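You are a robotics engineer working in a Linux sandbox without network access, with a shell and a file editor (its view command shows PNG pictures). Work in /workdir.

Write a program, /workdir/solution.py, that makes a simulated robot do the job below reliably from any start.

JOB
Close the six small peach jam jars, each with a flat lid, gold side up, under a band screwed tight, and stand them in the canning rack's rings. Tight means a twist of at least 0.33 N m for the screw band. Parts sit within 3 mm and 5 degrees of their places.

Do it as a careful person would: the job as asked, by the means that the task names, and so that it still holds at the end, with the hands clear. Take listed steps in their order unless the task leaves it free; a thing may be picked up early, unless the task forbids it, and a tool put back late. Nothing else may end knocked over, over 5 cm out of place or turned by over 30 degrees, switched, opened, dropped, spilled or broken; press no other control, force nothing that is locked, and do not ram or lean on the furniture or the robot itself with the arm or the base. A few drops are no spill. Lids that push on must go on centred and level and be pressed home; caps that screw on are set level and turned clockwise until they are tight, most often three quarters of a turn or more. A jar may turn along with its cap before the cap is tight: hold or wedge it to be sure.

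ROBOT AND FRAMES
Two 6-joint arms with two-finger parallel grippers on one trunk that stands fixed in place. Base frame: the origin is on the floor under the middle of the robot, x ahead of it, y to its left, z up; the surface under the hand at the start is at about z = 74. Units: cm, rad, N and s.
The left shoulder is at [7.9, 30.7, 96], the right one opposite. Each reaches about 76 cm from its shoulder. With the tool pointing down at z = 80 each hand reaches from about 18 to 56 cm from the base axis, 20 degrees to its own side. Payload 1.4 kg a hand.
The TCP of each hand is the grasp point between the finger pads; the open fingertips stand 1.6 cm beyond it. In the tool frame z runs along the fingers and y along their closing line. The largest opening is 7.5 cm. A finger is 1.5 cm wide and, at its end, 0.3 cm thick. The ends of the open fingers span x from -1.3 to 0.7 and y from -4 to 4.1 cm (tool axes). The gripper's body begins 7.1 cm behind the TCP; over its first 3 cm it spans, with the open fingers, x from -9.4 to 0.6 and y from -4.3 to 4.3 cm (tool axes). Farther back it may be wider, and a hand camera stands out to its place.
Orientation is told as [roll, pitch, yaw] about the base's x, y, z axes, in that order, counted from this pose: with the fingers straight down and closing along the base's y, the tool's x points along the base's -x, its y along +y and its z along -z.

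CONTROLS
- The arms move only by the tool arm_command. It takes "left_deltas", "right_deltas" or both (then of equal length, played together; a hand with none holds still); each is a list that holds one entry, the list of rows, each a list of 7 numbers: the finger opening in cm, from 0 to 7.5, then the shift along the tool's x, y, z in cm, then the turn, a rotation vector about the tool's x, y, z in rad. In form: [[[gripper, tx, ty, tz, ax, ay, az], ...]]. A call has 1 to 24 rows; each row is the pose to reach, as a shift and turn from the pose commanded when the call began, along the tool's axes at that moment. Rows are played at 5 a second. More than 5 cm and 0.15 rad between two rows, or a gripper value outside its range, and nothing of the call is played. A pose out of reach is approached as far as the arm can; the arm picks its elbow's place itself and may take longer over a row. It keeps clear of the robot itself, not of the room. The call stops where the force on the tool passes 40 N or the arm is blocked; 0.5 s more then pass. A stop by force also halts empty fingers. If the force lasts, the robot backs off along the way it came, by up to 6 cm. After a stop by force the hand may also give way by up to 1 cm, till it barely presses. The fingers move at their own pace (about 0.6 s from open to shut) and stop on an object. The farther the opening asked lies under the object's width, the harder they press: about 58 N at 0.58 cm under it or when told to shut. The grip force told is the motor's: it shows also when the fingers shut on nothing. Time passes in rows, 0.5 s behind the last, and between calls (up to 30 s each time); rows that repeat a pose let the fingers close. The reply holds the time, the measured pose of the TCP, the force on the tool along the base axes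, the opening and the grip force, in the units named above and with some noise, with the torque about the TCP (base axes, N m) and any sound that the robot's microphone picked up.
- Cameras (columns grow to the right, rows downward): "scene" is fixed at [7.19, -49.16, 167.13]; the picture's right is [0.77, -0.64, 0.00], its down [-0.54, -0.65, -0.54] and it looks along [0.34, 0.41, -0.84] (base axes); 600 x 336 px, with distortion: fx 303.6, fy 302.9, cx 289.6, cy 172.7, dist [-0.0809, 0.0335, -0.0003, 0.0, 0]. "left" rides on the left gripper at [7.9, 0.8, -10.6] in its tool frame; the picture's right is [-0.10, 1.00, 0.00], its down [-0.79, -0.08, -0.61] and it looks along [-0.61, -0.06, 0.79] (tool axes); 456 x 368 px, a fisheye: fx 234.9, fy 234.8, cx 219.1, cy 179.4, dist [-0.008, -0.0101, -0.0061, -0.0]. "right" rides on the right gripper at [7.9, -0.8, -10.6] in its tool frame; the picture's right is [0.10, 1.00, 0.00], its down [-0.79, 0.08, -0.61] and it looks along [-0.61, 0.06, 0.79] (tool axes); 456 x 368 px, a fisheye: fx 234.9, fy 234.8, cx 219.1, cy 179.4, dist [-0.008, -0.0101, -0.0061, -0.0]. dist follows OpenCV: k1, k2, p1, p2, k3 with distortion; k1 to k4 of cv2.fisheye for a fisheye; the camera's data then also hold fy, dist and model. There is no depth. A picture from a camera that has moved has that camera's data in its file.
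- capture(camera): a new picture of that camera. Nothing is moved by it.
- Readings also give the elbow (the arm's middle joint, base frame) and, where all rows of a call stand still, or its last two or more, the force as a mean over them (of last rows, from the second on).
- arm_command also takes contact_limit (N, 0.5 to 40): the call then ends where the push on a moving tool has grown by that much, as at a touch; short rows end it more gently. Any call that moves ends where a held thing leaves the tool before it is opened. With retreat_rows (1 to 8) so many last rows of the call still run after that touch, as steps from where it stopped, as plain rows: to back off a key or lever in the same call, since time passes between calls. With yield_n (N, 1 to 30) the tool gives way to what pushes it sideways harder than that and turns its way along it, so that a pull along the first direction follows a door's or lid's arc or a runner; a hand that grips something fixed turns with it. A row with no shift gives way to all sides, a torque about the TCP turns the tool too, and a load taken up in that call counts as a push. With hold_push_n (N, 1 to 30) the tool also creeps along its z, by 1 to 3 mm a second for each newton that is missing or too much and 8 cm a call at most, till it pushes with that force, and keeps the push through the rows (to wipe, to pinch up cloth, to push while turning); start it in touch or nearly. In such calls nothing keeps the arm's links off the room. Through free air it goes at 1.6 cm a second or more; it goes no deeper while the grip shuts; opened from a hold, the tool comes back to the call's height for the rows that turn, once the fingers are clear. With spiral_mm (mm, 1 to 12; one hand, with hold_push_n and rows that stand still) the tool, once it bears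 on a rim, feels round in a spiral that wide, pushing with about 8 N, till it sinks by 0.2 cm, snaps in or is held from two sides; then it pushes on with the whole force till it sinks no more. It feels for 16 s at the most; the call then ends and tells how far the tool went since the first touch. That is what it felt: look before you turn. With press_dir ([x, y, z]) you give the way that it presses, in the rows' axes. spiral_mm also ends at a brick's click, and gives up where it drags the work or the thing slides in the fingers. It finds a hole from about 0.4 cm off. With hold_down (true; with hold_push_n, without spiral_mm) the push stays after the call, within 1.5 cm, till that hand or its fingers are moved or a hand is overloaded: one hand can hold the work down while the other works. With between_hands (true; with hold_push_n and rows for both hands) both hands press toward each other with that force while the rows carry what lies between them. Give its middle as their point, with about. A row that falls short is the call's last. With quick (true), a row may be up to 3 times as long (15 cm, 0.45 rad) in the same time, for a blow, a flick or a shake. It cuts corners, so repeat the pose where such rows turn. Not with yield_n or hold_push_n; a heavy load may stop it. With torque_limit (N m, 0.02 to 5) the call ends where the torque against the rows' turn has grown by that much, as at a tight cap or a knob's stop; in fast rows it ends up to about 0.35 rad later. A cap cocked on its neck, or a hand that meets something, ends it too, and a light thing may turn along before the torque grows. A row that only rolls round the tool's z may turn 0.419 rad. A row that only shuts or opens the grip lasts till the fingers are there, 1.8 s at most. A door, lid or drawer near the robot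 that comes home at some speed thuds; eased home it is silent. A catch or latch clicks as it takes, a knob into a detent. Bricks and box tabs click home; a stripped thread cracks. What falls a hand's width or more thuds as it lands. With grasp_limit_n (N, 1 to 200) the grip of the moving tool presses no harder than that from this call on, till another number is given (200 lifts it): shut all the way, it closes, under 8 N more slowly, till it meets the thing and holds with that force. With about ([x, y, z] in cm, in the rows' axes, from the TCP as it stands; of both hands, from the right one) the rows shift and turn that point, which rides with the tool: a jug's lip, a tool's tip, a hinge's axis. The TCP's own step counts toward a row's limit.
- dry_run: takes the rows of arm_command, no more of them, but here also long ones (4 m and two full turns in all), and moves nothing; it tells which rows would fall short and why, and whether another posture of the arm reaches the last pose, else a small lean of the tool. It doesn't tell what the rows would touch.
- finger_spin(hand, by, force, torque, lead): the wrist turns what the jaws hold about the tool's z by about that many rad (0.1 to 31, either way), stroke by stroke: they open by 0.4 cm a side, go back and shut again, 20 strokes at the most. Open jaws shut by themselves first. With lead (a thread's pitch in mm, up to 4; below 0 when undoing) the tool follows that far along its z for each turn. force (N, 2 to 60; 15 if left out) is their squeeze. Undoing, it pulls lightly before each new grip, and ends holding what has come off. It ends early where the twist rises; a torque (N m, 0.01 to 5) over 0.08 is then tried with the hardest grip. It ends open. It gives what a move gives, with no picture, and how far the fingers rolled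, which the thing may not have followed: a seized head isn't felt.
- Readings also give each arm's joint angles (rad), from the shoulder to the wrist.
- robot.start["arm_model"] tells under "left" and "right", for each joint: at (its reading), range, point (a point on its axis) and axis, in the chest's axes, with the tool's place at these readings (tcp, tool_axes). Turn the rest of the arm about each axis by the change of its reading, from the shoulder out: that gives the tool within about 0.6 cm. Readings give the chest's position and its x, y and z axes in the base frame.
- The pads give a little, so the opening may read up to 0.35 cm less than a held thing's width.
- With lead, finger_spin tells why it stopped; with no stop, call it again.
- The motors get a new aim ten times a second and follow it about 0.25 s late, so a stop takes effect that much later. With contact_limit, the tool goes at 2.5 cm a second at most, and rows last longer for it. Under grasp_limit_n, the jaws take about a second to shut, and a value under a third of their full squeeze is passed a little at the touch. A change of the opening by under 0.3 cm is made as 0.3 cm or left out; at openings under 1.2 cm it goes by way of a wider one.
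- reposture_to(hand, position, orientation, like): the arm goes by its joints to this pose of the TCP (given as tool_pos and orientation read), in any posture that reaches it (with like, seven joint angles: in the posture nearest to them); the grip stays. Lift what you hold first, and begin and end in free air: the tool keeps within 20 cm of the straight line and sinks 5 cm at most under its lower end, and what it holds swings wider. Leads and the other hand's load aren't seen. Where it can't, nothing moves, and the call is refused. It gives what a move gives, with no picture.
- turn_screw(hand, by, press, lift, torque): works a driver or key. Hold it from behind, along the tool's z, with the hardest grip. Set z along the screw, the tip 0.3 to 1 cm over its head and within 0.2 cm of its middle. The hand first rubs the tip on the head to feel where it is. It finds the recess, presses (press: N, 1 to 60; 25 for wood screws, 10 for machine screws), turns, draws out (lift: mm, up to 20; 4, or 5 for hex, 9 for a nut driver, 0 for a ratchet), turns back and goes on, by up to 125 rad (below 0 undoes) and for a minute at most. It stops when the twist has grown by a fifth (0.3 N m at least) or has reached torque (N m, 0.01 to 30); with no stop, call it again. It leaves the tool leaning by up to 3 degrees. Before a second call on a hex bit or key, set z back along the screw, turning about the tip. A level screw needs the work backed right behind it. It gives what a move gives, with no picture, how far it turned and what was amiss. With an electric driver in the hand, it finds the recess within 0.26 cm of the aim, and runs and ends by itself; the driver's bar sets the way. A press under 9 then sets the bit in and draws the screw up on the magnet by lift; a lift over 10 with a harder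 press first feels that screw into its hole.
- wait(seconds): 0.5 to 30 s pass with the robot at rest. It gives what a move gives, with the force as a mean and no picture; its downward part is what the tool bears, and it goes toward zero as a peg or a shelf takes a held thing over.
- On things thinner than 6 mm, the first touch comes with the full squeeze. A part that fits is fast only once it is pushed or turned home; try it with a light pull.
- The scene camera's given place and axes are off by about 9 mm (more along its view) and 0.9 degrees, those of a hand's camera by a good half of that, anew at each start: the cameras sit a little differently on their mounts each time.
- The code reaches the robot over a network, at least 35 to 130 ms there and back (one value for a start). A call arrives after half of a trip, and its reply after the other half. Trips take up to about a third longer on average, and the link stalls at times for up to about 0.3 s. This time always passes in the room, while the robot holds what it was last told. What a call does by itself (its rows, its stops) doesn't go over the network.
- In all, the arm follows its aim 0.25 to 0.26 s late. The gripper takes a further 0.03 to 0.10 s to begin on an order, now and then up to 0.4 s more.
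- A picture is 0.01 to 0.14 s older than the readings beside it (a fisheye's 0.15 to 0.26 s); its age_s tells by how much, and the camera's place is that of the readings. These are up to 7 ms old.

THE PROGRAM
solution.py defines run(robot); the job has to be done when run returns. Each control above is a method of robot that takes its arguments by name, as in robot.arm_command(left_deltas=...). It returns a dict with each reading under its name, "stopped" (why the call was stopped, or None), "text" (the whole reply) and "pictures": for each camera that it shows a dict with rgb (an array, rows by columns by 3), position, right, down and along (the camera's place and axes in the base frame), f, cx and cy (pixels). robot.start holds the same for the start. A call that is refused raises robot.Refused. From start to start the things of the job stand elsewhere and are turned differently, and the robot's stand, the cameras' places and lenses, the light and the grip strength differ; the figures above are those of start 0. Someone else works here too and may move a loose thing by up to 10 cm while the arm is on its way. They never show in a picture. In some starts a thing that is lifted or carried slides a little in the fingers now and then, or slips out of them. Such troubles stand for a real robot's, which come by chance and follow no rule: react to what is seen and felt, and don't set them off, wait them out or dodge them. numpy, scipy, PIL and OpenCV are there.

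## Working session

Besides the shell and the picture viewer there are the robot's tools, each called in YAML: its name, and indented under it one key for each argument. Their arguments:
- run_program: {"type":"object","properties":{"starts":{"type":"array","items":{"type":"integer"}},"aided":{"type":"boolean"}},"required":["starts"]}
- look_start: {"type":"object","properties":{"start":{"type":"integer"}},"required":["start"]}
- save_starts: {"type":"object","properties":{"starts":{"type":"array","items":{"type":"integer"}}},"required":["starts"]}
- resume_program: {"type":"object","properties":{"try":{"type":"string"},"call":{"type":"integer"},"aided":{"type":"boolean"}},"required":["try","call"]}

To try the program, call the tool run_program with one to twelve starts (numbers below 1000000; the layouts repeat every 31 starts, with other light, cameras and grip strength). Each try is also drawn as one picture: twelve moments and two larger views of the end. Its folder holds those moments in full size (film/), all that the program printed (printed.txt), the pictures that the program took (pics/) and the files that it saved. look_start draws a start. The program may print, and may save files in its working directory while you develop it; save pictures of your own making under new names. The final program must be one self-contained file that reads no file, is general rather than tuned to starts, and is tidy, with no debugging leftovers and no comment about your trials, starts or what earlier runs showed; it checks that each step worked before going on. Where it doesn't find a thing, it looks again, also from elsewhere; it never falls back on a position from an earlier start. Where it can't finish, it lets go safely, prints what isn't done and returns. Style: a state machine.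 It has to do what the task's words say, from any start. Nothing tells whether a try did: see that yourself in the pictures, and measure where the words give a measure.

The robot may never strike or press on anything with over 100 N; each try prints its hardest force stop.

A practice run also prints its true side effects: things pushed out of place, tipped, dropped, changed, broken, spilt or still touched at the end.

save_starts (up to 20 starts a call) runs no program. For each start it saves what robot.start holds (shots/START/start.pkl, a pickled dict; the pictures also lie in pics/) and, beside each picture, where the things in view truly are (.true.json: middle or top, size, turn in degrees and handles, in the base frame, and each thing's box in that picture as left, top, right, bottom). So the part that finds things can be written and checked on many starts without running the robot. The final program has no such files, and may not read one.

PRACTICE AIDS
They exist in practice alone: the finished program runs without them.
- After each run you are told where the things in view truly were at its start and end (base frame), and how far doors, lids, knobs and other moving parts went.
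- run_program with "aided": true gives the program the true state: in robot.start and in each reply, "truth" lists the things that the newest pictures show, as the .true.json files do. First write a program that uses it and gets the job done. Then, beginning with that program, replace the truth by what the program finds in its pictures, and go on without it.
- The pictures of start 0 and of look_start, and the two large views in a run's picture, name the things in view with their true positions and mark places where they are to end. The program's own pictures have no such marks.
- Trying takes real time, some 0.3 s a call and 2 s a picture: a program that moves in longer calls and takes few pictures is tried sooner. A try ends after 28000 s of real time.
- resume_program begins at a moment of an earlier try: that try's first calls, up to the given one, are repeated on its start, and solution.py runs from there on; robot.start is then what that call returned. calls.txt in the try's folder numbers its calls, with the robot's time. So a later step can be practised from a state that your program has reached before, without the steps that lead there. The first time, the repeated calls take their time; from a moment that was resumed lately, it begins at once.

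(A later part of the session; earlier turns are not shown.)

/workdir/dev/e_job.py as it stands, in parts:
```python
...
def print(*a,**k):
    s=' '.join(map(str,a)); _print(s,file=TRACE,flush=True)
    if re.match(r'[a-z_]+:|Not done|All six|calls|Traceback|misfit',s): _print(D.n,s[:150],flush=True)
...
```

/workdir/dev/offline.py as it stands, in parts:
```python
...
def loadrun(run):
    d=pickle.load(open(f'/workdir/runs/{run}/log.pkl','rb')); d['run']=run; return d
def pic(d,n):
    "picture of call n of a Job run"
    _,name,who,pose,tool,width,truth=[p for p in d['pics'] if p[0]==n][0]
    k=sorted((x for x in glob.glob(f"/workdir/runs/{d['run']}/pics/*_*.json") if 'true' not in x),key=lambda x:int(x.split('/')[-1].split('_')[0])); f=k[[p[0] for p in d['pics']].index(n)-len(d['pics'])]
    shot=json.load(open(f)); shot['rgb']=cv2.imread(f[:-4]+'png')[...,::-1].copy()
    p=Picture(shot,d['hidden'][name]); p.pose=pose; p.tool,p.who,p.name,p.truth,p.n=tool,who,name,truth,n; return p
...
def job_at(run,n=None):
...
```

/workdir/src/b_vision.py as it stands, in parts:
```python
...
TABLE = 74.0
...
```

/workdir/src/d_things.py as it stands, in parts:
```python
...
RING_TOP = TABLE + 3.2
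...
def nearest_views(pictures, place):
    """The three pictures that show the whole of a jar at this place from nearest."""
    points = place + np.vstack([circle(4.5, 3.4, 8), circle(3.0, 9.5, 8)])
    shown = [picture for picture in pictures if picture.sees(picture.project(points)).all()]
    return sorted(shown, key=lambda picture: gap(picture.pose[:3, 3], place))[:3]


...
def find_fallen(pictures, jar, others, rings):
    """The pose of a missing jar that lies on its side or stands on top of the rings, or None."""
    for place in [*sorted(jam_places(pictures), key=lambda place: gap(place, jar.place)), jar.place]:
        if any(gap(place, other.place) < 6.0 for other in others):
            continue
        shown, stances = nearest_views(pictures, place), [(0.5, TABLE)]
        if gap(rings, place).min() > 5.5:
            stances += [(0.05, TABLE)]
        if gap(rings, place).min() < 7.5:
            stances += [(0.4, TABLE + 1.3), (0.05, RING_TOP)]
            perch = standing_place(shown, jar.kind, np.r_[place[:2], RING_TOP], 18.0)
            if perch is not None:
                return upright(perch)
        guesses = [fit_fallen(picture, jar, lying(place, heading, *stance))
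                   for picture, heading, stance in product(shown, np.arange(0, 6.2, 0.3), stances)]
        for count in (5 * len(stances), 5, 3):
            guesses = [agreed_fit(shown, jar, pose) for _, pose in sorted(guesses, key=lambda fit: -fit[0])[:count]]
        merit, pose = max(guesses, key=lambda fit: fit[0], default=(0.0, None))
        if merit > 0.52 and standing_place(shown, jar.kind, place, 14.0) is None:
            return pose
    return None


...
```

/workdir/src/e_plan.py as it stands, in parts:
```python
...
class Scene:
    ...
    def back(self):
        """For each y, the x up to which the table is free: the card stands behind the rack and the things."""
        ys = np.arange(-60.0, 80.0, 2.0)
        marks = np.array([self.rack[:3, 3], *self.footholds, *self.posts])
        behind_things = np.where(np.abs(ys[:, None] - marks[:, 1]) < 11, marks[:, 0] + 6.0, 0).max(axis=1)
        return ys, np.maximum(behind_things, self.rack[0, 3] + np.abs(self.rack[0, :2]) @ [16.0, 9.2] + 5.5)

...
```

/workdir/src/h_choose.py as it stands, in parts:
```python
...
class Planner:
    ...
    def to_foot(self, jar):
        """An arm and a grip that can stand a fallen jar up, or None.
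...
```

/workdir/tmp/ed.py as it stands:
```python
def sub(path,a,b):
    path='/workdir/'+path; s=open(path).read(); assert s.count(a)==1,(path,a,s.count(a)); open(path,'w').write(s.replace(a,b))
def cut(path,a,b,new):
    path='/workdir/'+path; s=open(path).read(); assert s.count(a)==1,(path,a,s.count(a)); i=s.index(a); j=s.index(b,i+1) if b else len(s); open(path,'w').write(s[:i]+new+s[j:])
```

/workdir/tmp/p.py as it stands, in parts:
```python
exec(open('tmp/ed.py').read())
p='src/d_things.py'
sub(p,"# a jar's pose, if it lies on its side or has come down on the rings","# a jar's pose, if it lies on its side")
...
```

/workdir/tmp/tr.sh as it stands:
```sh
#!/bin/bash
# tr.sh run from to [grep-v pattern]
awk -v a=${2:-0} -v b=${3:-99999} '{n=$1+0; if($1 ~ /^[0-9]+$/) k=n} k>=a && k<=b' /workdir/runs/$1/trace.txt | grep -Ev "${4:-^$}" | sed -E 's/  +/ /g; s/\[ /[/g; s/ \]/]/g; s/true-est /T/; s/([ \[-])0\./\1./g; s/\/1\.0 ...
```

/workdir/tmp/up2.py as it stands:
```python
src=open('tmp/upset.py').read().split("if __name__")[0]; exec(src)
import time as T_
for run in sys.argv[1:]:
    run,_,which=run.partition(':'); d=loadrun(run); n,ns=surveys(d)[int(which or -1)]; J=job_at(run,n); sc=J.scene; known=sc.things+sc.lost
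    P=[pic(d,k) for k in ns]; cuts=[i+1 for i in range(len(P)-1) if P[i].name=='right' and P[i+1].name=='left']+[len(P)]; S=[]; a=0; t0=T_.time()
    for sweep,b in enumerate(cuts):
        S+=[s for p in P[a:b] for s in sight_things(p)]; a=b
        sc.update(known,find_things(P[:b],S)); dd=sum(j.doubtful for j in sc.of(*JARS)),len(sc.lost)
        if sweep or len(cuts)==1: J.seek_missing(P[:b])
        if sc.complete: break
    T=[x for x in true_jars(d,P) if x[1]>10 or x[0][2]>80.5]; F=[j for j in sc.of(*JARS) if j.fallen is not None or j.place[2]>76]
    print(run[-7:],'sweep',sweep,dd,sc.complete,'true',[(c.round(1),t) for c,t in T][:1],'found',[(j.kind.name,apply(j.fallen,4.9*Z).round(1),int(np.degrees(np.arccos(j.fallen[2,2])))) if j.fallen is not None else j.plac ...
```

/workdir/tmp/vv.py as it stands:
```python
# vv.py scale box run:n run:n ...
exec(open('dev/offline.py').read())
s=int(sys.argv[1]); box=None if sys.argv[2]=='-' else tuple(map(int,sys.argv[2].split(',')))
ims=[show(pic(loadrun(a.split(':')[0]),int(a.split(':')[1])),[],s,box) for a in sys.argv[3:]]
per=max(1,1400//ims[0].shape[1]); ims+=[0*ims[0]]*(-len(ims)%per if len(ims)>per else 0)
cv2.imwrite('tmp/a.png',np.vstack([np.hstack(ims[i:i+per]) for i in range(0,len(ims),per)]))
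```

```bash
cd /workdir && tmp/tr.sh 059_start8 269 470 "standing|fit_fall| fit_|settle" | grep -E "^[0-9]+ [A-Z]|x:" | head -30; echo ==19; tmp/tr.sh 059_start19 186 470 "standing JAR|standing BAND|standing LID" | awk '!/fit_fall/ || ($1>270 && $1<282) || ($1>368 && $1<380)' | head -70; for s in 1 4 10 15 16 17 9 5; do echo == $s; tmp/tr.sh 059_start$s 0 999 | grep -E "^[0-9]+ [A-Z]" | awk '{printf "%s:%s ", $1,$2}'; echo; done
```

```text
295 PUT_LID right lid [53.41 -32.14 75.8] lean .15 .0 > [33.86 -29.27 83.65] .0
326 PUT_BAND right band [37.1 -43.41 74.] lean .00 .0 > [33.95 -29.29 83.32] 1.9
348 START_THREAD 
353 SCREW_TIGHT 
391 STAND_IN_RACK left closed jar [32.24 -28.45 74.07] lean .90 .0 > [54.2 7.67 74.55] -.25
435 CHECK_IN_RING 
437 SHIFT left open jar [50.97 37.03 74.] lean .90 .0 > [33.73 -28.9 74.] .0
x: end [('closed jar', array([54.2 , 7.46, 74.45]), False)] 0
==19
 187 lift [31.79 -28.49 76.29] F[-.4 -.5 -4.4] M[-.03 .01 .01] w7.07
x: drop closed jar [42.14 5.26 79.91] off ring 3.0
 190 release [42.14 5.26 79.91] F[-.6 -1. -4.5] M[-.01 .02 -.01] w7.07
196 SURVEY 
 277 fit_fall CLOSED_ON_SIDE d[-.64 .19 -.05] s0.39 tilt 1.52 T[3.52 -3.91 -4.76] t102
 277 fit_fall CLOSED_ON_SIDE d[-.14 -.19 -.12] s0.45 tilt 1.56 T[3.02 -3.53 -4.69] t102
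 277 fit_fall CLOSED_ON_SIDE d[.04 .05 .06] s0.57 tilt 1.54 T[2.85 -3.77 -4.88] t102
 277 fit_fall CLOSED_ON_SIDE d[-.6 -.05 .02] s0.41 tilt 1.48 T[4.04 -3.56 -4.59] t102
 277 fit_fall CLOSED_ON_SIDE d[-.03 .03 -.05] s0.58 tilt 1.51 T[3.46 -3.65 -4.52] t102
 277 fit_fall CLOSED_ON_SIDE d[.6 .12 .12] s0.56 tilt 1.54 T[2.83 -3.73 -4.69] t102
 277 fit_fall CLOSED_ON_SIDE d[-.33 -.1 .24] s0.45 tilt 1.06 T[3.89 -2.22 -2.96] t102
 277 fit_fall CLOSED_ON_SIDE d[-.5 .69 .09] s0.26 tilt 1.13 T[4.06 -3.01 -2.81] t102
 277 fit_fall CLOSED_ON_SIDE d[.44 .6 .11] s0.28 tilt 1.08 T[3.12 -2.91 -2.83] t102
 277 fit_fall CLOSED_ON_SIDE d[.31 .79 .06] s0.25 tilt 1.52 T[1.81 -4.57 -4.68] t102
 277 fit_fall CLOSED_ON_SIDE d[-.9 .69 -.02] s0.23 tilt 1.50 T[3.01 -4.47 -4.6] t102
 277 fit_fall CLOSED_ON_SIDE d[.08 .12 .16] s0.36 tilt 1.48 T[2.03 -3.9 -4.78] t102
 277 fit_fall CLOSED_ON_SIDE d[-.03 -.01 -.01] s0.40 tilt 1.51 T[3.7 -3.75 -4.62] t102
 277 fit_fall CLOSED_ON_SIDE d[.22 -.11 -.1] s0.56 tilt 1.51 T[3.46 -3.65 -4.53] t102
 277 fit_fall CLOSED_ON_SIDE d[.53 -.23 .12] s0.47 tilt 1.54 T[3.15 -3.53 -4.75] t102
 277 fit_fall CLOSED_ON_SIDE d[-.01 -. -.04] s0.37 tilt 1.48 T[4.49 -3. -4.57] t102
 277 fit_fall CLOSED_ON_SIDE d[.42 -.21 .] s0.34 tilt 1.53 T[4.05 -2.79 -4.61] t102
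 277 fit_fall CLOSED_ON_SIDE d[.75 -.09 .05] s0.29 tilt 1.49 T[3.73 -2.91 -4.65] t102
 277 fit_fall CLOSED_ON_SIDE d[-.09 -.29 .1] s0.34 tilt 1.13 T[3.32 -3.35 -2.88] t102
 277 fit_fall CLOSED_ON_SIDE d[-. -.04 .06] s0.51 tilt 1.12 T[3.23 -3.61 -2.84] t102
 277 fit_fall CLOSED_ON_SIDE d[.96 -.15 -.07] s0.42 tilt 1.08 T[2.27 -3.5 -2.72] t102
 277 fit_fall CLOSED_ON_SIDE d[. -.02 .02] s0.36 tilt 1.14 T[3.84 -1.49 -2.79] t102
 277 fit_fall CLOSED_ON_SIDE d[-.62 .45 -.06] s0.27 tilt 1.11 T[4.46 -1.96 -2.71] t102
 277 fit_fall CLOSED_ON_SIDE d[.15 -.67 .1] s0.33 tilt 1.13 T[3.7 -.84 -2.87] t102
 277 fit_fall CLOSED_ON_SIDE d[.43 .71 .21] s0.23 tilt 1.08 T[.87 -4.7 -2.8] t102
 277 fit_fall CLOSED_ON_SIDE d[-.02 .25 -.02] s0.32 tilt 1.13 T[1.33 -4.24 -2.57] t102
 277 fit_fall CLOSED_ON_SIDE d[-. .01 -.01] s0.51 tilt 1.13 T[1.31 -3.99 -2.59] t102
 277 fit_fall CLOSED_ON_SIDE d[.34 .32 -.21] s0.59 tilt 1.53 T[-4.44 3.85 -4.61] t102
 277 fit_fall CLOSED_ON_SIDE d[.12 -.01 .15] s0.39 tilt 1.45 T[-4.22 4.17 -4.98] t102
 277 fit_fall CLOSED_ON_SIDE d[.12 -.24 .12] s0.44 tilt 1.52 T[-4.22 4.41 -4.94] t102
 277 fit_fall CLOSED_ON_SIDE d[-.38 -.03 -.] s0.33 tilt 1.09 T[.63 -4.22 -1.12] t102
 277 fit_fall CLOSED_ON_SIDE d[-.68 -.42 .01] s0.25 tilt 1.04 T[.93 -3.84 -1.13] t102
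 277 fit_fall CLOSED_ON_SIDE d[-.89 1.01 .02] s0.43 tilt 1.02 T[1.14 -5.27 -1.14] t102
 277 fit_fall CLOSED_ON_SIDE d[-1.36 -.23 .27] s0.45 tilt 1.13 T[3.64 -2.42 -2.9] t102
 277 fit_fall CLOSED_ON_SIDE d[-.99 .51 -.1] s0.27 tilt 1.14 T[3.27 -3.16 -2.53] t102
 277 fit_fall CLOSED_ON_SIDE d[-.01 -.04 .06] s0.35 tilt 1.12 T[2.29 -2.6 -2.69] t102
 277 fit_fall CLOSED_ON_SIDE d[-.37 -.14 .03] s0.49 tilt 1.02 T[-4.15 3.79 -1.16] t102
 277 fit_fall CLOSED_ON_SIDE d[-.03 .12 -.01] s0.55 tilt 1.04 T[-4.49 3.53 -1.12] t102
 277 fit_fall CLOSED_ON_SIDE d[-.21 -.25 -.] s0.37 tilt 1.05 T[-4.31 3.9 -1.13] t102
 277 fit_fall CLOSED_ON_SIDE d[.01 . .17] s0.51 tilt 1.20 T[-4.39 3.89 -3.24] t102
 277 fit_fall CLOSED_ON_SIDE d[-.34 -.36 .29] s0.46 tilt 1.21 T[-4.03 4.26 -3.36] t102
 277 fit_fall CLOSED_ON_SIDE d[-.17 -.45 -.1] s0.44 tilt 1.24 T[-4.2 4.35 -2.98] t102
 277 fit_fall CLOSED_ON_SIDE d[-.72 -.04 -.04] s0.40 tilt 1.54 T[4.27 -2.95 -4.52] t102
 277 fit_fall CLOSED_ON_SIDE d[-.46 -.25 .09] s0.32 tilt 1.56 T[4.01 -2.74 -4.65] t102
 277 fit_fall CLOSED_ON_SIDE d[.08 -.03 -.1] s0.30 tilt 1.58 T[3.47 -2.96 -4.46] t102
 277 fit_fall CLOSED_ON_SIDE d[-.42 .26 -.14] s0.38 tilt 1.54 T[3.25 -3.99 -4.55] t102
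 277 fit_fall CLOSED_ON_SIDE d[-.35 -.32 .03] s0.54 tilt 1.56 T[3.18 -3.42 -4.72] t102
 277 fit_fall CLOSED_ON_SIDE d[.04 .01 .07] s0.55 tilt 1.55 T[2.8 -3.75 -4.76] t102
 277 fit_fall CLOSED_ON_SIDE d[-.58 -.08 .04] s0.42 tilt 1.47 T[4.04 -3.57 -4.57] t102
 277 fit_fall CLOSED_ON_SIDE d[-. .01 -.05] s0.56 tilt 1.50 T[3.46 -3.66 -4.48] t102
 277 fit_fall CLOSED_ON_SIDE d[.62 .09 .18] s0.54 tilt 1.54 T[2.84 -3.74 -4.71] t102
 277 fit_fall CLOSED_ON_SIDE d[-.45 .31 .04] s0.36 tilt 1.52 T[3.31 -4.08 -4.92] t102
 277 fit_fall CLOSED_ON_SIDE d[-.87 .36 -.18] s0.35 tilt 1.54 T[3.72 -4.13 -4.7] t102
 277 fit_fall CLOSED_ON_SIDE d[.07 .04 .03] s0.59 tilt 1.54 T[2.78 -3.81 -4.91] t102
 277 fit_fall CLOSED_ON_SIDE d[.15 .03 -.03] s0.40 tilt 1.57 T[4.12 -2.99 -4.49] t102
 277 fit_fall CLOSED_ON_SIDE d[.28 -.1 .1] s0.31 tilt 1.55 T[3.99 -2.85 -4.62] t102
 277 fit_fall CLOSED_ON_SIDE d[1.08 .42 .03] s0.37 tilt 1.55 T[3.19 -3.37 -4.55] t102
 277 fit_fall CLOSED_ON_SIDE d[-.09 -.27 .08] s0.33 tilt 1.13 T[3.32 -3.34 -2.91] t102
 277 fit_fall CLOSED_ON_SIDE d[-.03 .03 .02] s0.49 tilt 1.11 T[3.25 -3.63 -2.86] t102
 277 fit_fall CLOSED_ON_SIDE d[.97 -.12 -.12] s0.37 tilt 1.09 T[2.26 -3.49 -2.72] t102
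 277 fit_fall CLOSED_ON_SIDE d[-.41 .25 -.14] s0.37 tilt 1.54 T[3.25 -3.99 -4.57] t102
 277 fit_fall CLOSED_ON_SIDE d[-.36 -.35 -.02] s0.57 tilt 1.56 T[3.2 -3.4 -4.69] t102
 277 fit_fall CLOSED_ON_SIDE d[-.02 -.02 .09] s0.52 tilt 1.55 T[2.86 -3.72 -4.79] t102
 277 fit_fall CLOSED_ON_SIDE d[-.6 .25 .01] s0.36 tilt 1.51 T[3.4 -4. -4.77] t102
 277 fit_fall CLOSED_ON_SIDE d[-.22 -.2 -.07] s0.46 tilt 1.58 T[3.01 -3.55 -4.69] t102
 277 fit_fall CLOSED_ON_SIDE d[.02 .06 .12] s0.60 tilt 1.54 T[2.77 -3.81 -4.88] t102
== 1
0:CALIBRATE 8:SURVEY 46:SHIFT 70:PUT_LID 103:PUT_BAND 124:START_THREAD 130:SCREW_TIGHT 190:SURVEY 265:STAND_IN_RACK 321:CHECK_IN_RING 323:CENTRE_IN_RING 354:CHECK_IN_RING 356:CENTRE_IN_RING 411:CHECK_IN_RING 413:SHIFT 
== 4
0:CALIBRATE 8:SURVEY 46:SHIFT 72:PUT_LID 103:PUT_BAND 124:START_THREAD 129:SCREW_TIGHT 184:SURVEY 265:RAISE_JAR 304:STAND_IN_RACK 330:CHECK_IN_RING 332:SHIFT 
== 10
0:CALIBRATE 8:SURVEY 46:SHIFT 71:PUT_LID 99:PUT_BAND 123:START_THREAD 128:SCREW_TIGHT 183:SURVEY 265:EXAMINE 271:RAISE_JAR 291:STAND_IN_RACK 321:CHECK_IN_RING 323:SHIFT 
== 15
0:CALIBRATE 8:SURVEY 46:SHIFT 76:PUT_LID 104:PUT_BAND 108:RECOVER 112:SURVEY 150:EXAMINE 156:PUT_BAND 184:START_THREAD 189:SCREW_TIGHT 248:SURVEY 330:EXAMINE 336:STAND_IN_RACK 361:CHECK_IN_RING 363:CENTRE_IN_RING 399:CHECK_IN_RING 405:SHIFT 
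== 16
0:CALIBRATE 8:SURVEY 46:SHIFT 76:PUT_LID 99:PUT_BAND 119:START_THREAD 124:SCREW_TIGHT 179:SURVEY 261:STAND_IN_RACK 323:CHECK_IN_RING 325:CENTRE_IN_RING 352:CHECK_IN_RING 354:CENTRE_IN_RING 392:CHECK_IN_RING 394:CENTRE_IN_RING 430:CHECK_IN_RING 432:CENTRE_IN_RING 
== 17
0:CALIBRATE 8:SURVEY 46:SHIFT 71:PUT_LID 95:PUT_BAND 118:START_THREAD 123:SCREW_TIGHT 177:SURVEY 258:STAND_IN_RACK 313:CHECK_IN_RING 315:CENTRE_IN_RING 348:CHECK_IN_RING 350:SHIFT 
== 9
0:CALIBRATE 8:SURVEY 63:SURVEY 145:RAISE_JAR 173:SHIFT 179:RECOVER 182:SURVEY 220:SHIFT 
== 5
0:CALIBRATE 8:SURVEY 68:SURVEY 147:SHIFT 
```

View /workdir/runs/059_start19/film.png

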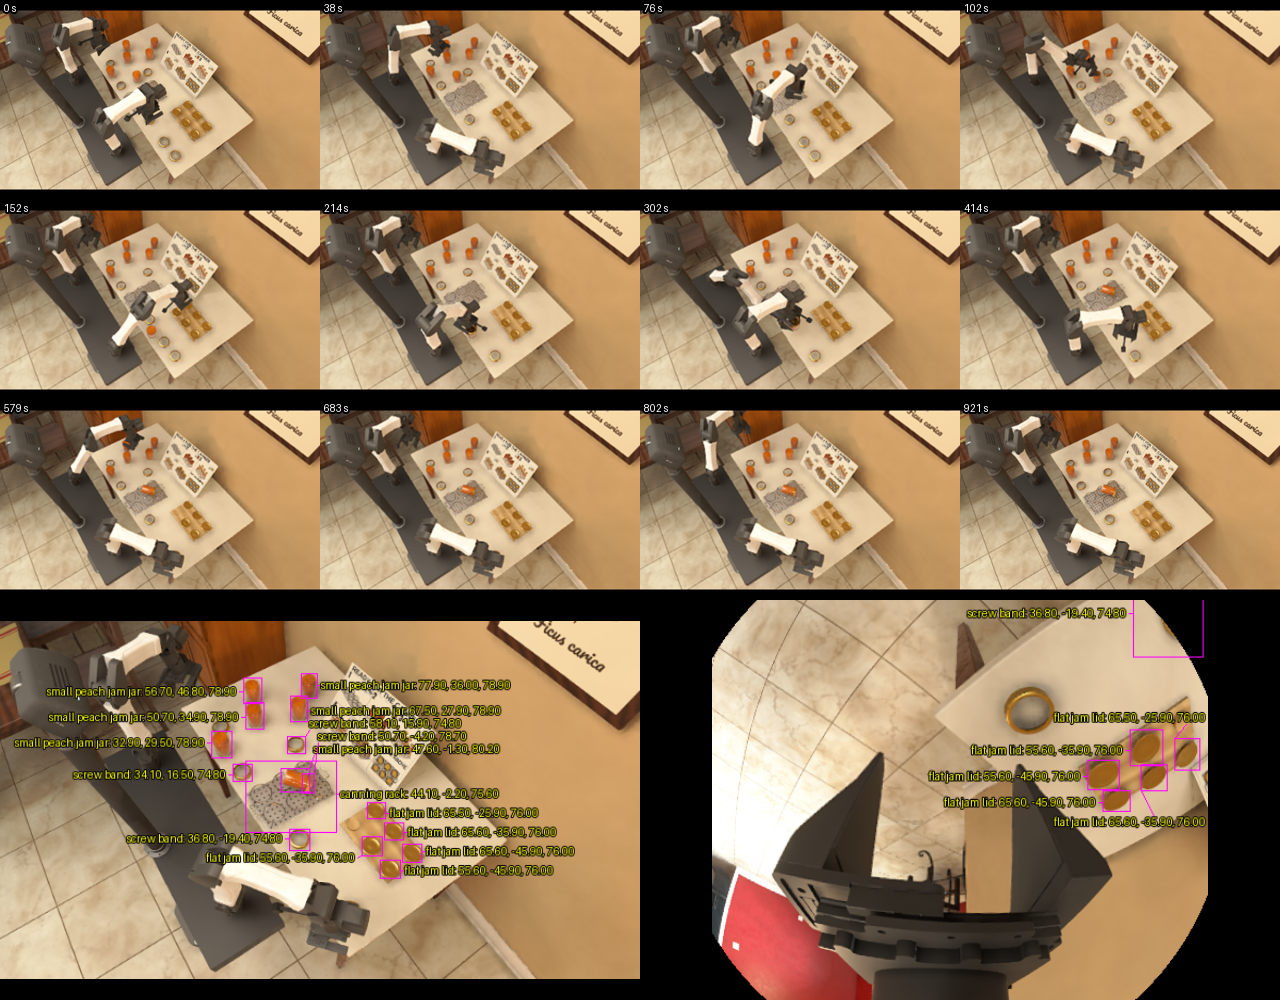

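```bash
cd /workdir && tmp/tr.sh 059_start19 278 385 "standing|overview" | awk '!/fit_fall/ || ($1>277 && $1<282) || ($1>364)' | head -40; tmp/tr.sh 059_start8 268 300 "standing|fit_fall" | head -8; cat > tmp/t8.py <<'E'
exec(open('dev/offline.py').read())
d=loadrun('059_start8'); print(sorted((k,v[0]) for k,v in d['chk'].items())[:14])
n=min(k for k in d['chk'] if k>=268); J=job_at('059_start8',n); sc=J.scene
jar=[j for j in sc.things if j.fallen is not None][0]; print(jar.place,jar.fallen[:3,2],np.interp(jar.place[1],*sc.back()),J.planner.to_foot(jar))
P=[p for p in d['pics'] if 224<p[0]<=268]; V=nearest_views([pic(d,p[0]) for p in P],jar.place)
print([ (p[0]) for p in P if any(np.allclose(pic(d,p[0]).pose,v.pose) for v in V)])
E
python tmp/t8.py 2>&1 | cut -c1-300
```

```text
 280 fit_fall CLOSED_ON_SIDE d[-.12 -.17 .02] s0.32 tilt 1.56 T[2.98 -3.55 -4.81] t102
x: raise_jar the fallen jar is not where it was
280 RECOVER 
283 SURVEY 
 {'open jar': 5, 'closed jar': 1, 'lid': 5, 'band': 5} ('fallen', array([46.97, -.94, 74.]), array([.77, -.63, .04])) doubtful 0 ledge 16.2
364 RAISE_JAR 
 left (0.0, .6, 2.5, np.float64(1.64))
 367 fit_fall CLOSED_ON_SIDE d[.3 .04 .16] s0.48 tilt 1.53 T[3.71 -3.36 -4.61] t102
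 370 fit_fall CLOSED_ON_SIDE d[.63 -.48 .2] s0.44/0.75 tilt 1.53 T[3.08 -2.88 -4.81] t102
 [377] stopped: stopped in row 5 (left hand): the held thing left the tool; the commanded pose is now the measured one
x: raise_jar stopped in row 5 (left hand): the held thing left the tool; the commanded pose is now the measured one
377 RECOVER 
383 SURVEY 
 {'open jar': 5, 'closed jar': 1, 'lid': 5, 'band': 5} ('fallen', array([71.73, 14.62, 74.]), array([.69, -.72, -.01])) doubtful 0 ledge 16.1
268 SHIFT left open jar [62.07 20.3 74.] lean .90 -.5 > [33.73 -28.9 74.] .0
 270 locate JAR d[-.01 -.37 -.04] s0.49 T[.19 .15 .04]
 272 locate JAR d[-.05 -.18 -.] s0.88 T[.22 -.03 .]
 275 last_loo JAR d[-.16 .19 .1] s0.59 T[.38 -.22 -.1]
 281 grasp [61.99 20.45 74.1] F[-2.2 .1 .1] M[.13 .02 .02] w6.58
 283 lift [61.48 20.48 75.63] F[1. -.2 -4.3] M[.03 .04 -.01] w6.58
 292 release [33.86 -29.27 74.56] F[-.4 1.1 3.8] M[-.02 -.06 .01] w6.58
[(0, 'calibrate'), (8, 'survey'), (46, 'shift'), (72, 'put_lid'), (104, 'put_band'), (127, 'start_thread'), (132, 'screw_tight'), (186, 'survey'), (268, 'shift'), (295, 'put_lid'), (326, 'put_band'), (348, 'start_thread'), (353, 'screw_tight'), (391, 'stand_in_rack')]
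[71.73 14.62 74.  ] [ 0.69 -0.72 -0.01] 68.04653560220703 None
[247, 258, 266]
```

```bash
cd /workdir && python tmp/vv.py 1 - 059_start8:247 059_start8:258 059_start8:266 059_start19:280 059_start19:367 059_start19:370
```

```text
(no output)
```

View /workdir/tmp/a.png

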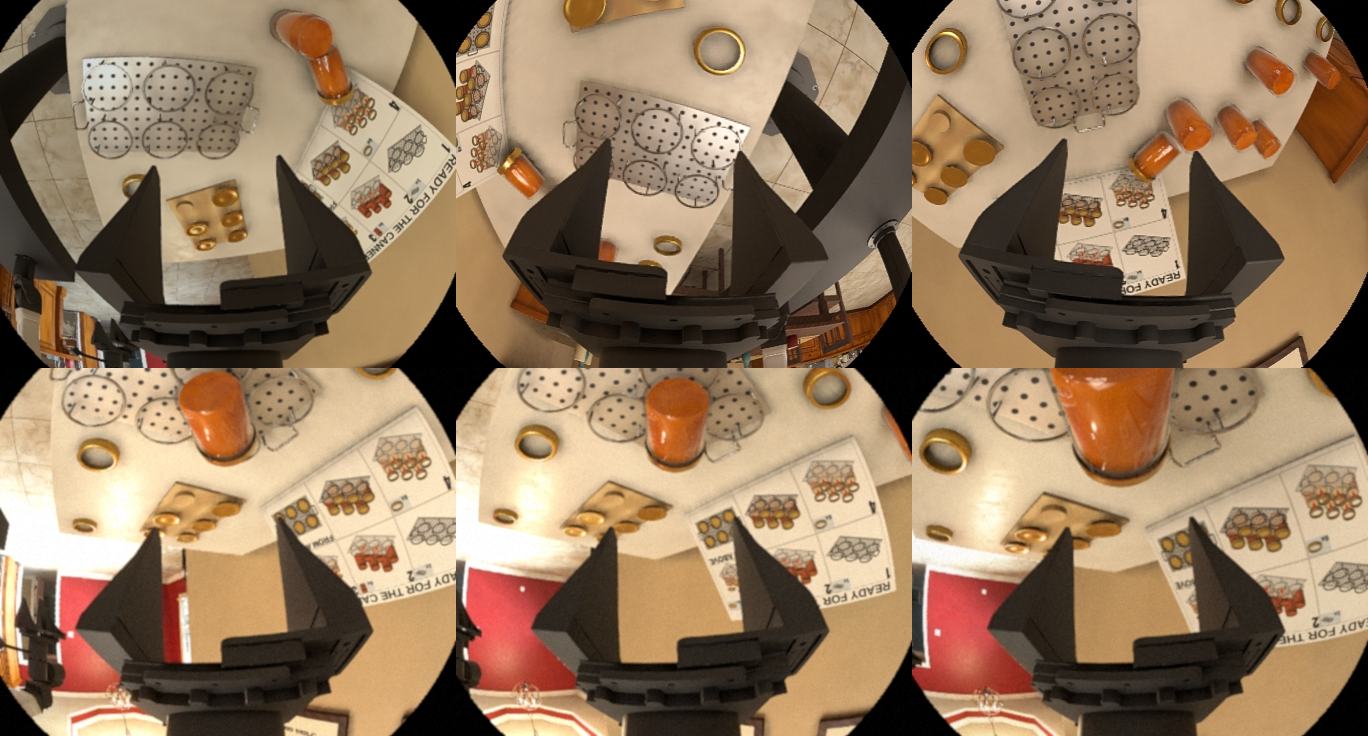

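```bash
cd /workdir && python - <<'E'
exec(open('tmp/ed.py').read())
sub('src/d_things.py',"stances += [(0.4, TABLE + 1.3), (0.05, RING_TOP)]","stances += [(0.4, TABLE + 1.3), (0.05, RING_TOP), (-0.27, RING_TOP + 1.3)]")
E
(python tmp/up2.py 059_start19:1 059_start19:3 058_start10 058_start4 058_start17 058_start9 059_start4 > /tmp/o1 2>&1) & (python tmp/up2.py 056_start63:1 058_start8 058_start16 058_start15 059_start10 059_start9:1 058_start1 > /tmp/o2 2>&1); wait; cat /tmp/o1 /tmp/o2 | cut -c1-200
```

```text
start19 sweep 1 (0, 1) True true [(array([47.2, -1.2, 80.2]), 102)] found [('closed jar', array([47.4, -1.4, 80. ]), 102)] 32s
start19 sweep 1 (1, 0) True true [(array([47.4, -1.2, 80.2]), 109)] found [('closed jar', array([47.7, -1.4, 79.9]), 110)] 33s
start10 sweep 1 (1, 0) True true [(array([47.2,  3.8, 80.4]), 88)] found [('closed jar', array([47.2,  3.5, 80.8]), 98)] 30s
_start4 sweep 1 (1, 0) True true [(array([55. , -0.3, 80.5]), 87)] found [('closed jar', array([55.1, -0.4, 80.3]), 88)] 29s
start17 sweep 1 (0, 1) True true [(array([50.4,  2.5, 80.4]), 87)] found [('closed jar', array([50.3,  2.5, 80.5]), 85)] 32s
_start9 sweep 0 (1, 0) True true [(array([49.7, 13.6, 80. ]), 56)] found [('open jar', array([50.1, 13.8, 79.9]), 50)] 12s
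_start4 sweep 1 (0, 1) True true [(array([44.7,  1.6, 79.8]), 64)] found [('closed jar', array([44.8,  1.7, 78.7]), 65)] 16s
start63 sweep 0 (1, 0) True true [(array([53.9,  9.3, 80. ]), 63)] found [('closed jar', array([54. ,  9.3, 80.2]), 64)] 28s
_start8 sweep 1 (0, 1) True true [(array([55.3,  6.3, 79.7]), 55)] found [('closed jar', array([55.3,  6.2, 79.5]), 56)] 31s
start16 sweep 1 (0, 1) True true [(array([50.2,  4.4, 79.6]), 54)] found [('closed jar', array([50.2,  4.2, 79.6]), 54)] 29s
start15 sweep 1 (1, 0) True true [(array([56.5,  1.4, 77.4]), 87)] found [('closed jar', array([56.7,  1.1, 77.1]), 89)] 13s
start10 sweep 1 (0, 1) True true [(array([44.9, -5.1, 77.3]), 87)] found [('closed jar', array([44.8, -5.2, 77.1]), 88)] 16s
_start9 sweep 1 (0, 1) True true [(array([49.7, 13.7, 80. ]), 56)] found [('open jar', array([49.9, 13.8, 79.6]), 53)] 32s
_start1 sweep 0 (1, 0) True true [(array([47.2, 13.8, 82.1]), 0)] found [array([47.2, 13.8, 77.2])] 5s
```

```bash
cd /workdir && tmp/tr.sh 059_start16 261 474 "standing|fit_fall|last_loo" | head -48; tmp/tr.sh 059_start1 265 413 "standing|fit_fall|last_loo" | head -30
```

```text
 {'open jar': 5, 'closed jar': 1, 'lid': 5, 'band': 5} doubtful 0 ledge 16.5
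261 STAND_IN_RACK right closed jar [45.34 6.94 77.2] lean .45 .0 > [48.95 -4.35 74.55] .0
 264 locate BAND_ON_JAR d[-. .28 -.1] s0.80 T[-.06 -.16 .1]
 275 grasp [45.36 7.11 77.26] F[4. 3.7 .5] M[-.04 .09 .05] w7.15
 277 lift [45.68 7.07 79.63] F[.3 .8 -4.4] M[.02 .01 .] w7.15
 279 rack_shift [.02 -.18 .]
 321 release [49.01 -4.64 74.54] ring[.06 -.3 -.01] F[-.3 .4 -.1] M[.1 .06 .01] w7.15
323 CHECK_IN_RING 
 325 locate BAND_ON_JAR d[-.05 .13 -.1] s0.80 T[.09 -.08 .05]
 325 measure_ BAND_ON_JAR d[-.06 -.04 -.] s0.75 T[.16 -.05 -.05]
 325 rack_shift [-.07 .07 .]
 325 OFF [.01 -.27 -.] T[.1 -.25 -.05]
325 CENTRE_IN_RING 
 327 locate BAND_ON_JAR d[.05 -.07 -.04] s0.80 T[.04 -.01 -.01]
 336 grasp [49.12 -4.82 74.53] F[.3 -.1 .5] M[.11 .02 .02] w7.13
 350 release [49.1 -4.55 74.53] ring[.16 -.2 -.02] F[. -.6 .1] M[.03 .07 .02] w7.13
352 CHECK_IN_RING 
 354 locate BAND_ON_JAR d[-.03 .14 -.09] s0.86 T[.07 -.08 .04]
 354 measure_ BAND_ON_JAR d[-.06 -.03 -.] s0.87 T[.13 -.05 -.05]
 354 rack_shift [-.06 .08 .]
 354 OFF [.13 -.18 -.] T[.2 -.15 -.05]
354 CENTRE_IN_RING 
 356 locate BAND_ON_JAR d[.04 -.02 -.06] s0.84 T[.03 -.06 .01]
 367 grasp [49.13 -4.65 74.55] F[.1 . .6] M[.07 . .02] w7.13
 390 release [48.97 -4.49 74.55] ring[.02 -.14 .] F[1. .5 .2] M[.05 .04 .03] w7.1
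392 CHECK_IN_RING 
 394 locate BAND_ON_JAR d[-.07 .06 -.07] s0.83 T[.05 -.07 .02]
 394 measure_ BAND_ON_JAR d[-.03 -.03 -.] s0.77 T[.08 -.04 -.05]
 394 rack_shift [-.08 .07 .]
 394 OFF [. -.19 -.] T[. -.15 -.05]
394 CENTRE_IN_RING 
 396 locate BAND_ON_JAR d[.11 -.05 -.08] s0.73 T[-.06 -.02 .03]
 405 grasp [49.02 -4.6 74.51] F[-.3 .6 .3] M[.09 .01 .01] w7.1
 428 release [49.09 -4.54 74.5] ring[.14 -.2 -.05] F[1.3 .7 2.1] M[.11 .11 .03] w7.08
430 CHECK_IN_RING 
 432 locate BAND_ON_JAR d[-.09 .07 -.09] s0.83 T[.05 -.12 .04]
 432 measure_ BAND_ON_JAR d[-.05 -.04 -.] s0.74 T[.1 -.08 -.05]
 432 rack_shift [-.09 .06 .]
 432 OFF [.09 -.23 -.] T[.1 -.25 -.05]
432 CENTRE_IN_RING 
 434 locate BAND_ON_JAR d[.07 -.06 -.07] s0.78 T[-.02 -.06 .02]
 442 grasp [49.08 -4.72 74.53] F[.3 -.6 .3] M[.08 -.03 .] w7.08
 472 release [49.07 -4.4 74.55] ring[.12 -.06 .] F[.6 .9 1.9] M[.03 -.04 .03] w7.1
x: end [('closed jar', array([49.07, -4.4 , 74.53]), False)] 0
calls 474 setbacks 0 cpu 17
 {'open jar': 5, 'closed jar': 1, 'lid': 5, 'band': 5} doubtful 0 ledge 16.4
265 STAND_IN_RACK left closed jar [47.19 15.66 77.2] lean .60 .0 > [59.8 4.68 74.55] .0
 267 locate BAND_ON_JAR d[-.17 -.34 -.12] s0.66 T[-.04 .08 .12]
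 275 grasp [47.05 15.44 77.16] F[-.4 -.4 -.6] M[-.02 -.02 .] w7.14
 277 lift [46.91 15.25 79.61] F[.5 -1. -4.8] M[-.01 -.01 -.01] w7.14
 279 rack_shift [-.14 -.13 .]
 319 release [59.67 4.77 74.53] ring[-.13 .09 -.02] F[-1.3 .1 -.5] M[.04 -.09 -.01] w7.1
321 CHECK_IN_RING 
 323 locate BAND_ON_JAR d[.04 -.3 -.19] s0.73 T[.03 .32 .14]
 323 measure_ BAND_ON_JAR d[-.23 .14 -.] s0.56 T[.26 .18 -.05]
 323 rack_shift [-.08 -.18 .]
 323 OFF [-.25 .11 -.] T[-.06 .11 -.05]
323 CENTRE_IN_RING 
 325 locate BAND_ON_JAR d[.05 -.04 -.14] s0.79 T[-.02 .36 .09]
 333 grasp [59.72 4.76 74.48] F[.5 .2 -.3] M[.08 -.07 .01] w7.1
 352 release [59.88 4.61 74.49] ring[.08 -.07 -.06] F[.1 -.4 -.1] M[.07 -.04 .] w7.1
354 CHECK_IN_RING 
 356 locate BAND_ON_JAR d[-.09 -.16 -.17] s0.77 T[.05 .24 .12]
 356 measure_ BAND_ON_JAR d[-.2 .11 -.] s0.66 T[.25 .13 -.05]
 356 rack_shift [-.08 -.21 .]
 356 OFF [-.13 .09 -.] T[.04 .01 -.05]
356 CENTRE_IN_RING 
 358 locate BAND_ON_JAR d[.13 -.03 -.14] s0.80 T[-.08 .27 .09]
 371 grasp [59.83 4.78 74.52] F[1.2 -.8 -.2] M[.08 .01 -.01] w7.1
 409 release [59.88 4.76 74.5] ring[.08 .08 -.05] F[-2.3 .2 .3] M[.06 -.06 -.01] w7.1
411 CHECK_IN_RING 
 413 locate BAND_ON_JAR d[-.03 -.35 -.16] s0.85 T[-.01 .28 .11]
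 413 measure_ BAND_ON_JAR d[-.19 .1 -.] s0.71 T[.18 .18 -.05]
 413 rack_shift [-.06 -.23 .]
 413 OFF [-.09 .06 -.] T[.04 .01 -.05]
```

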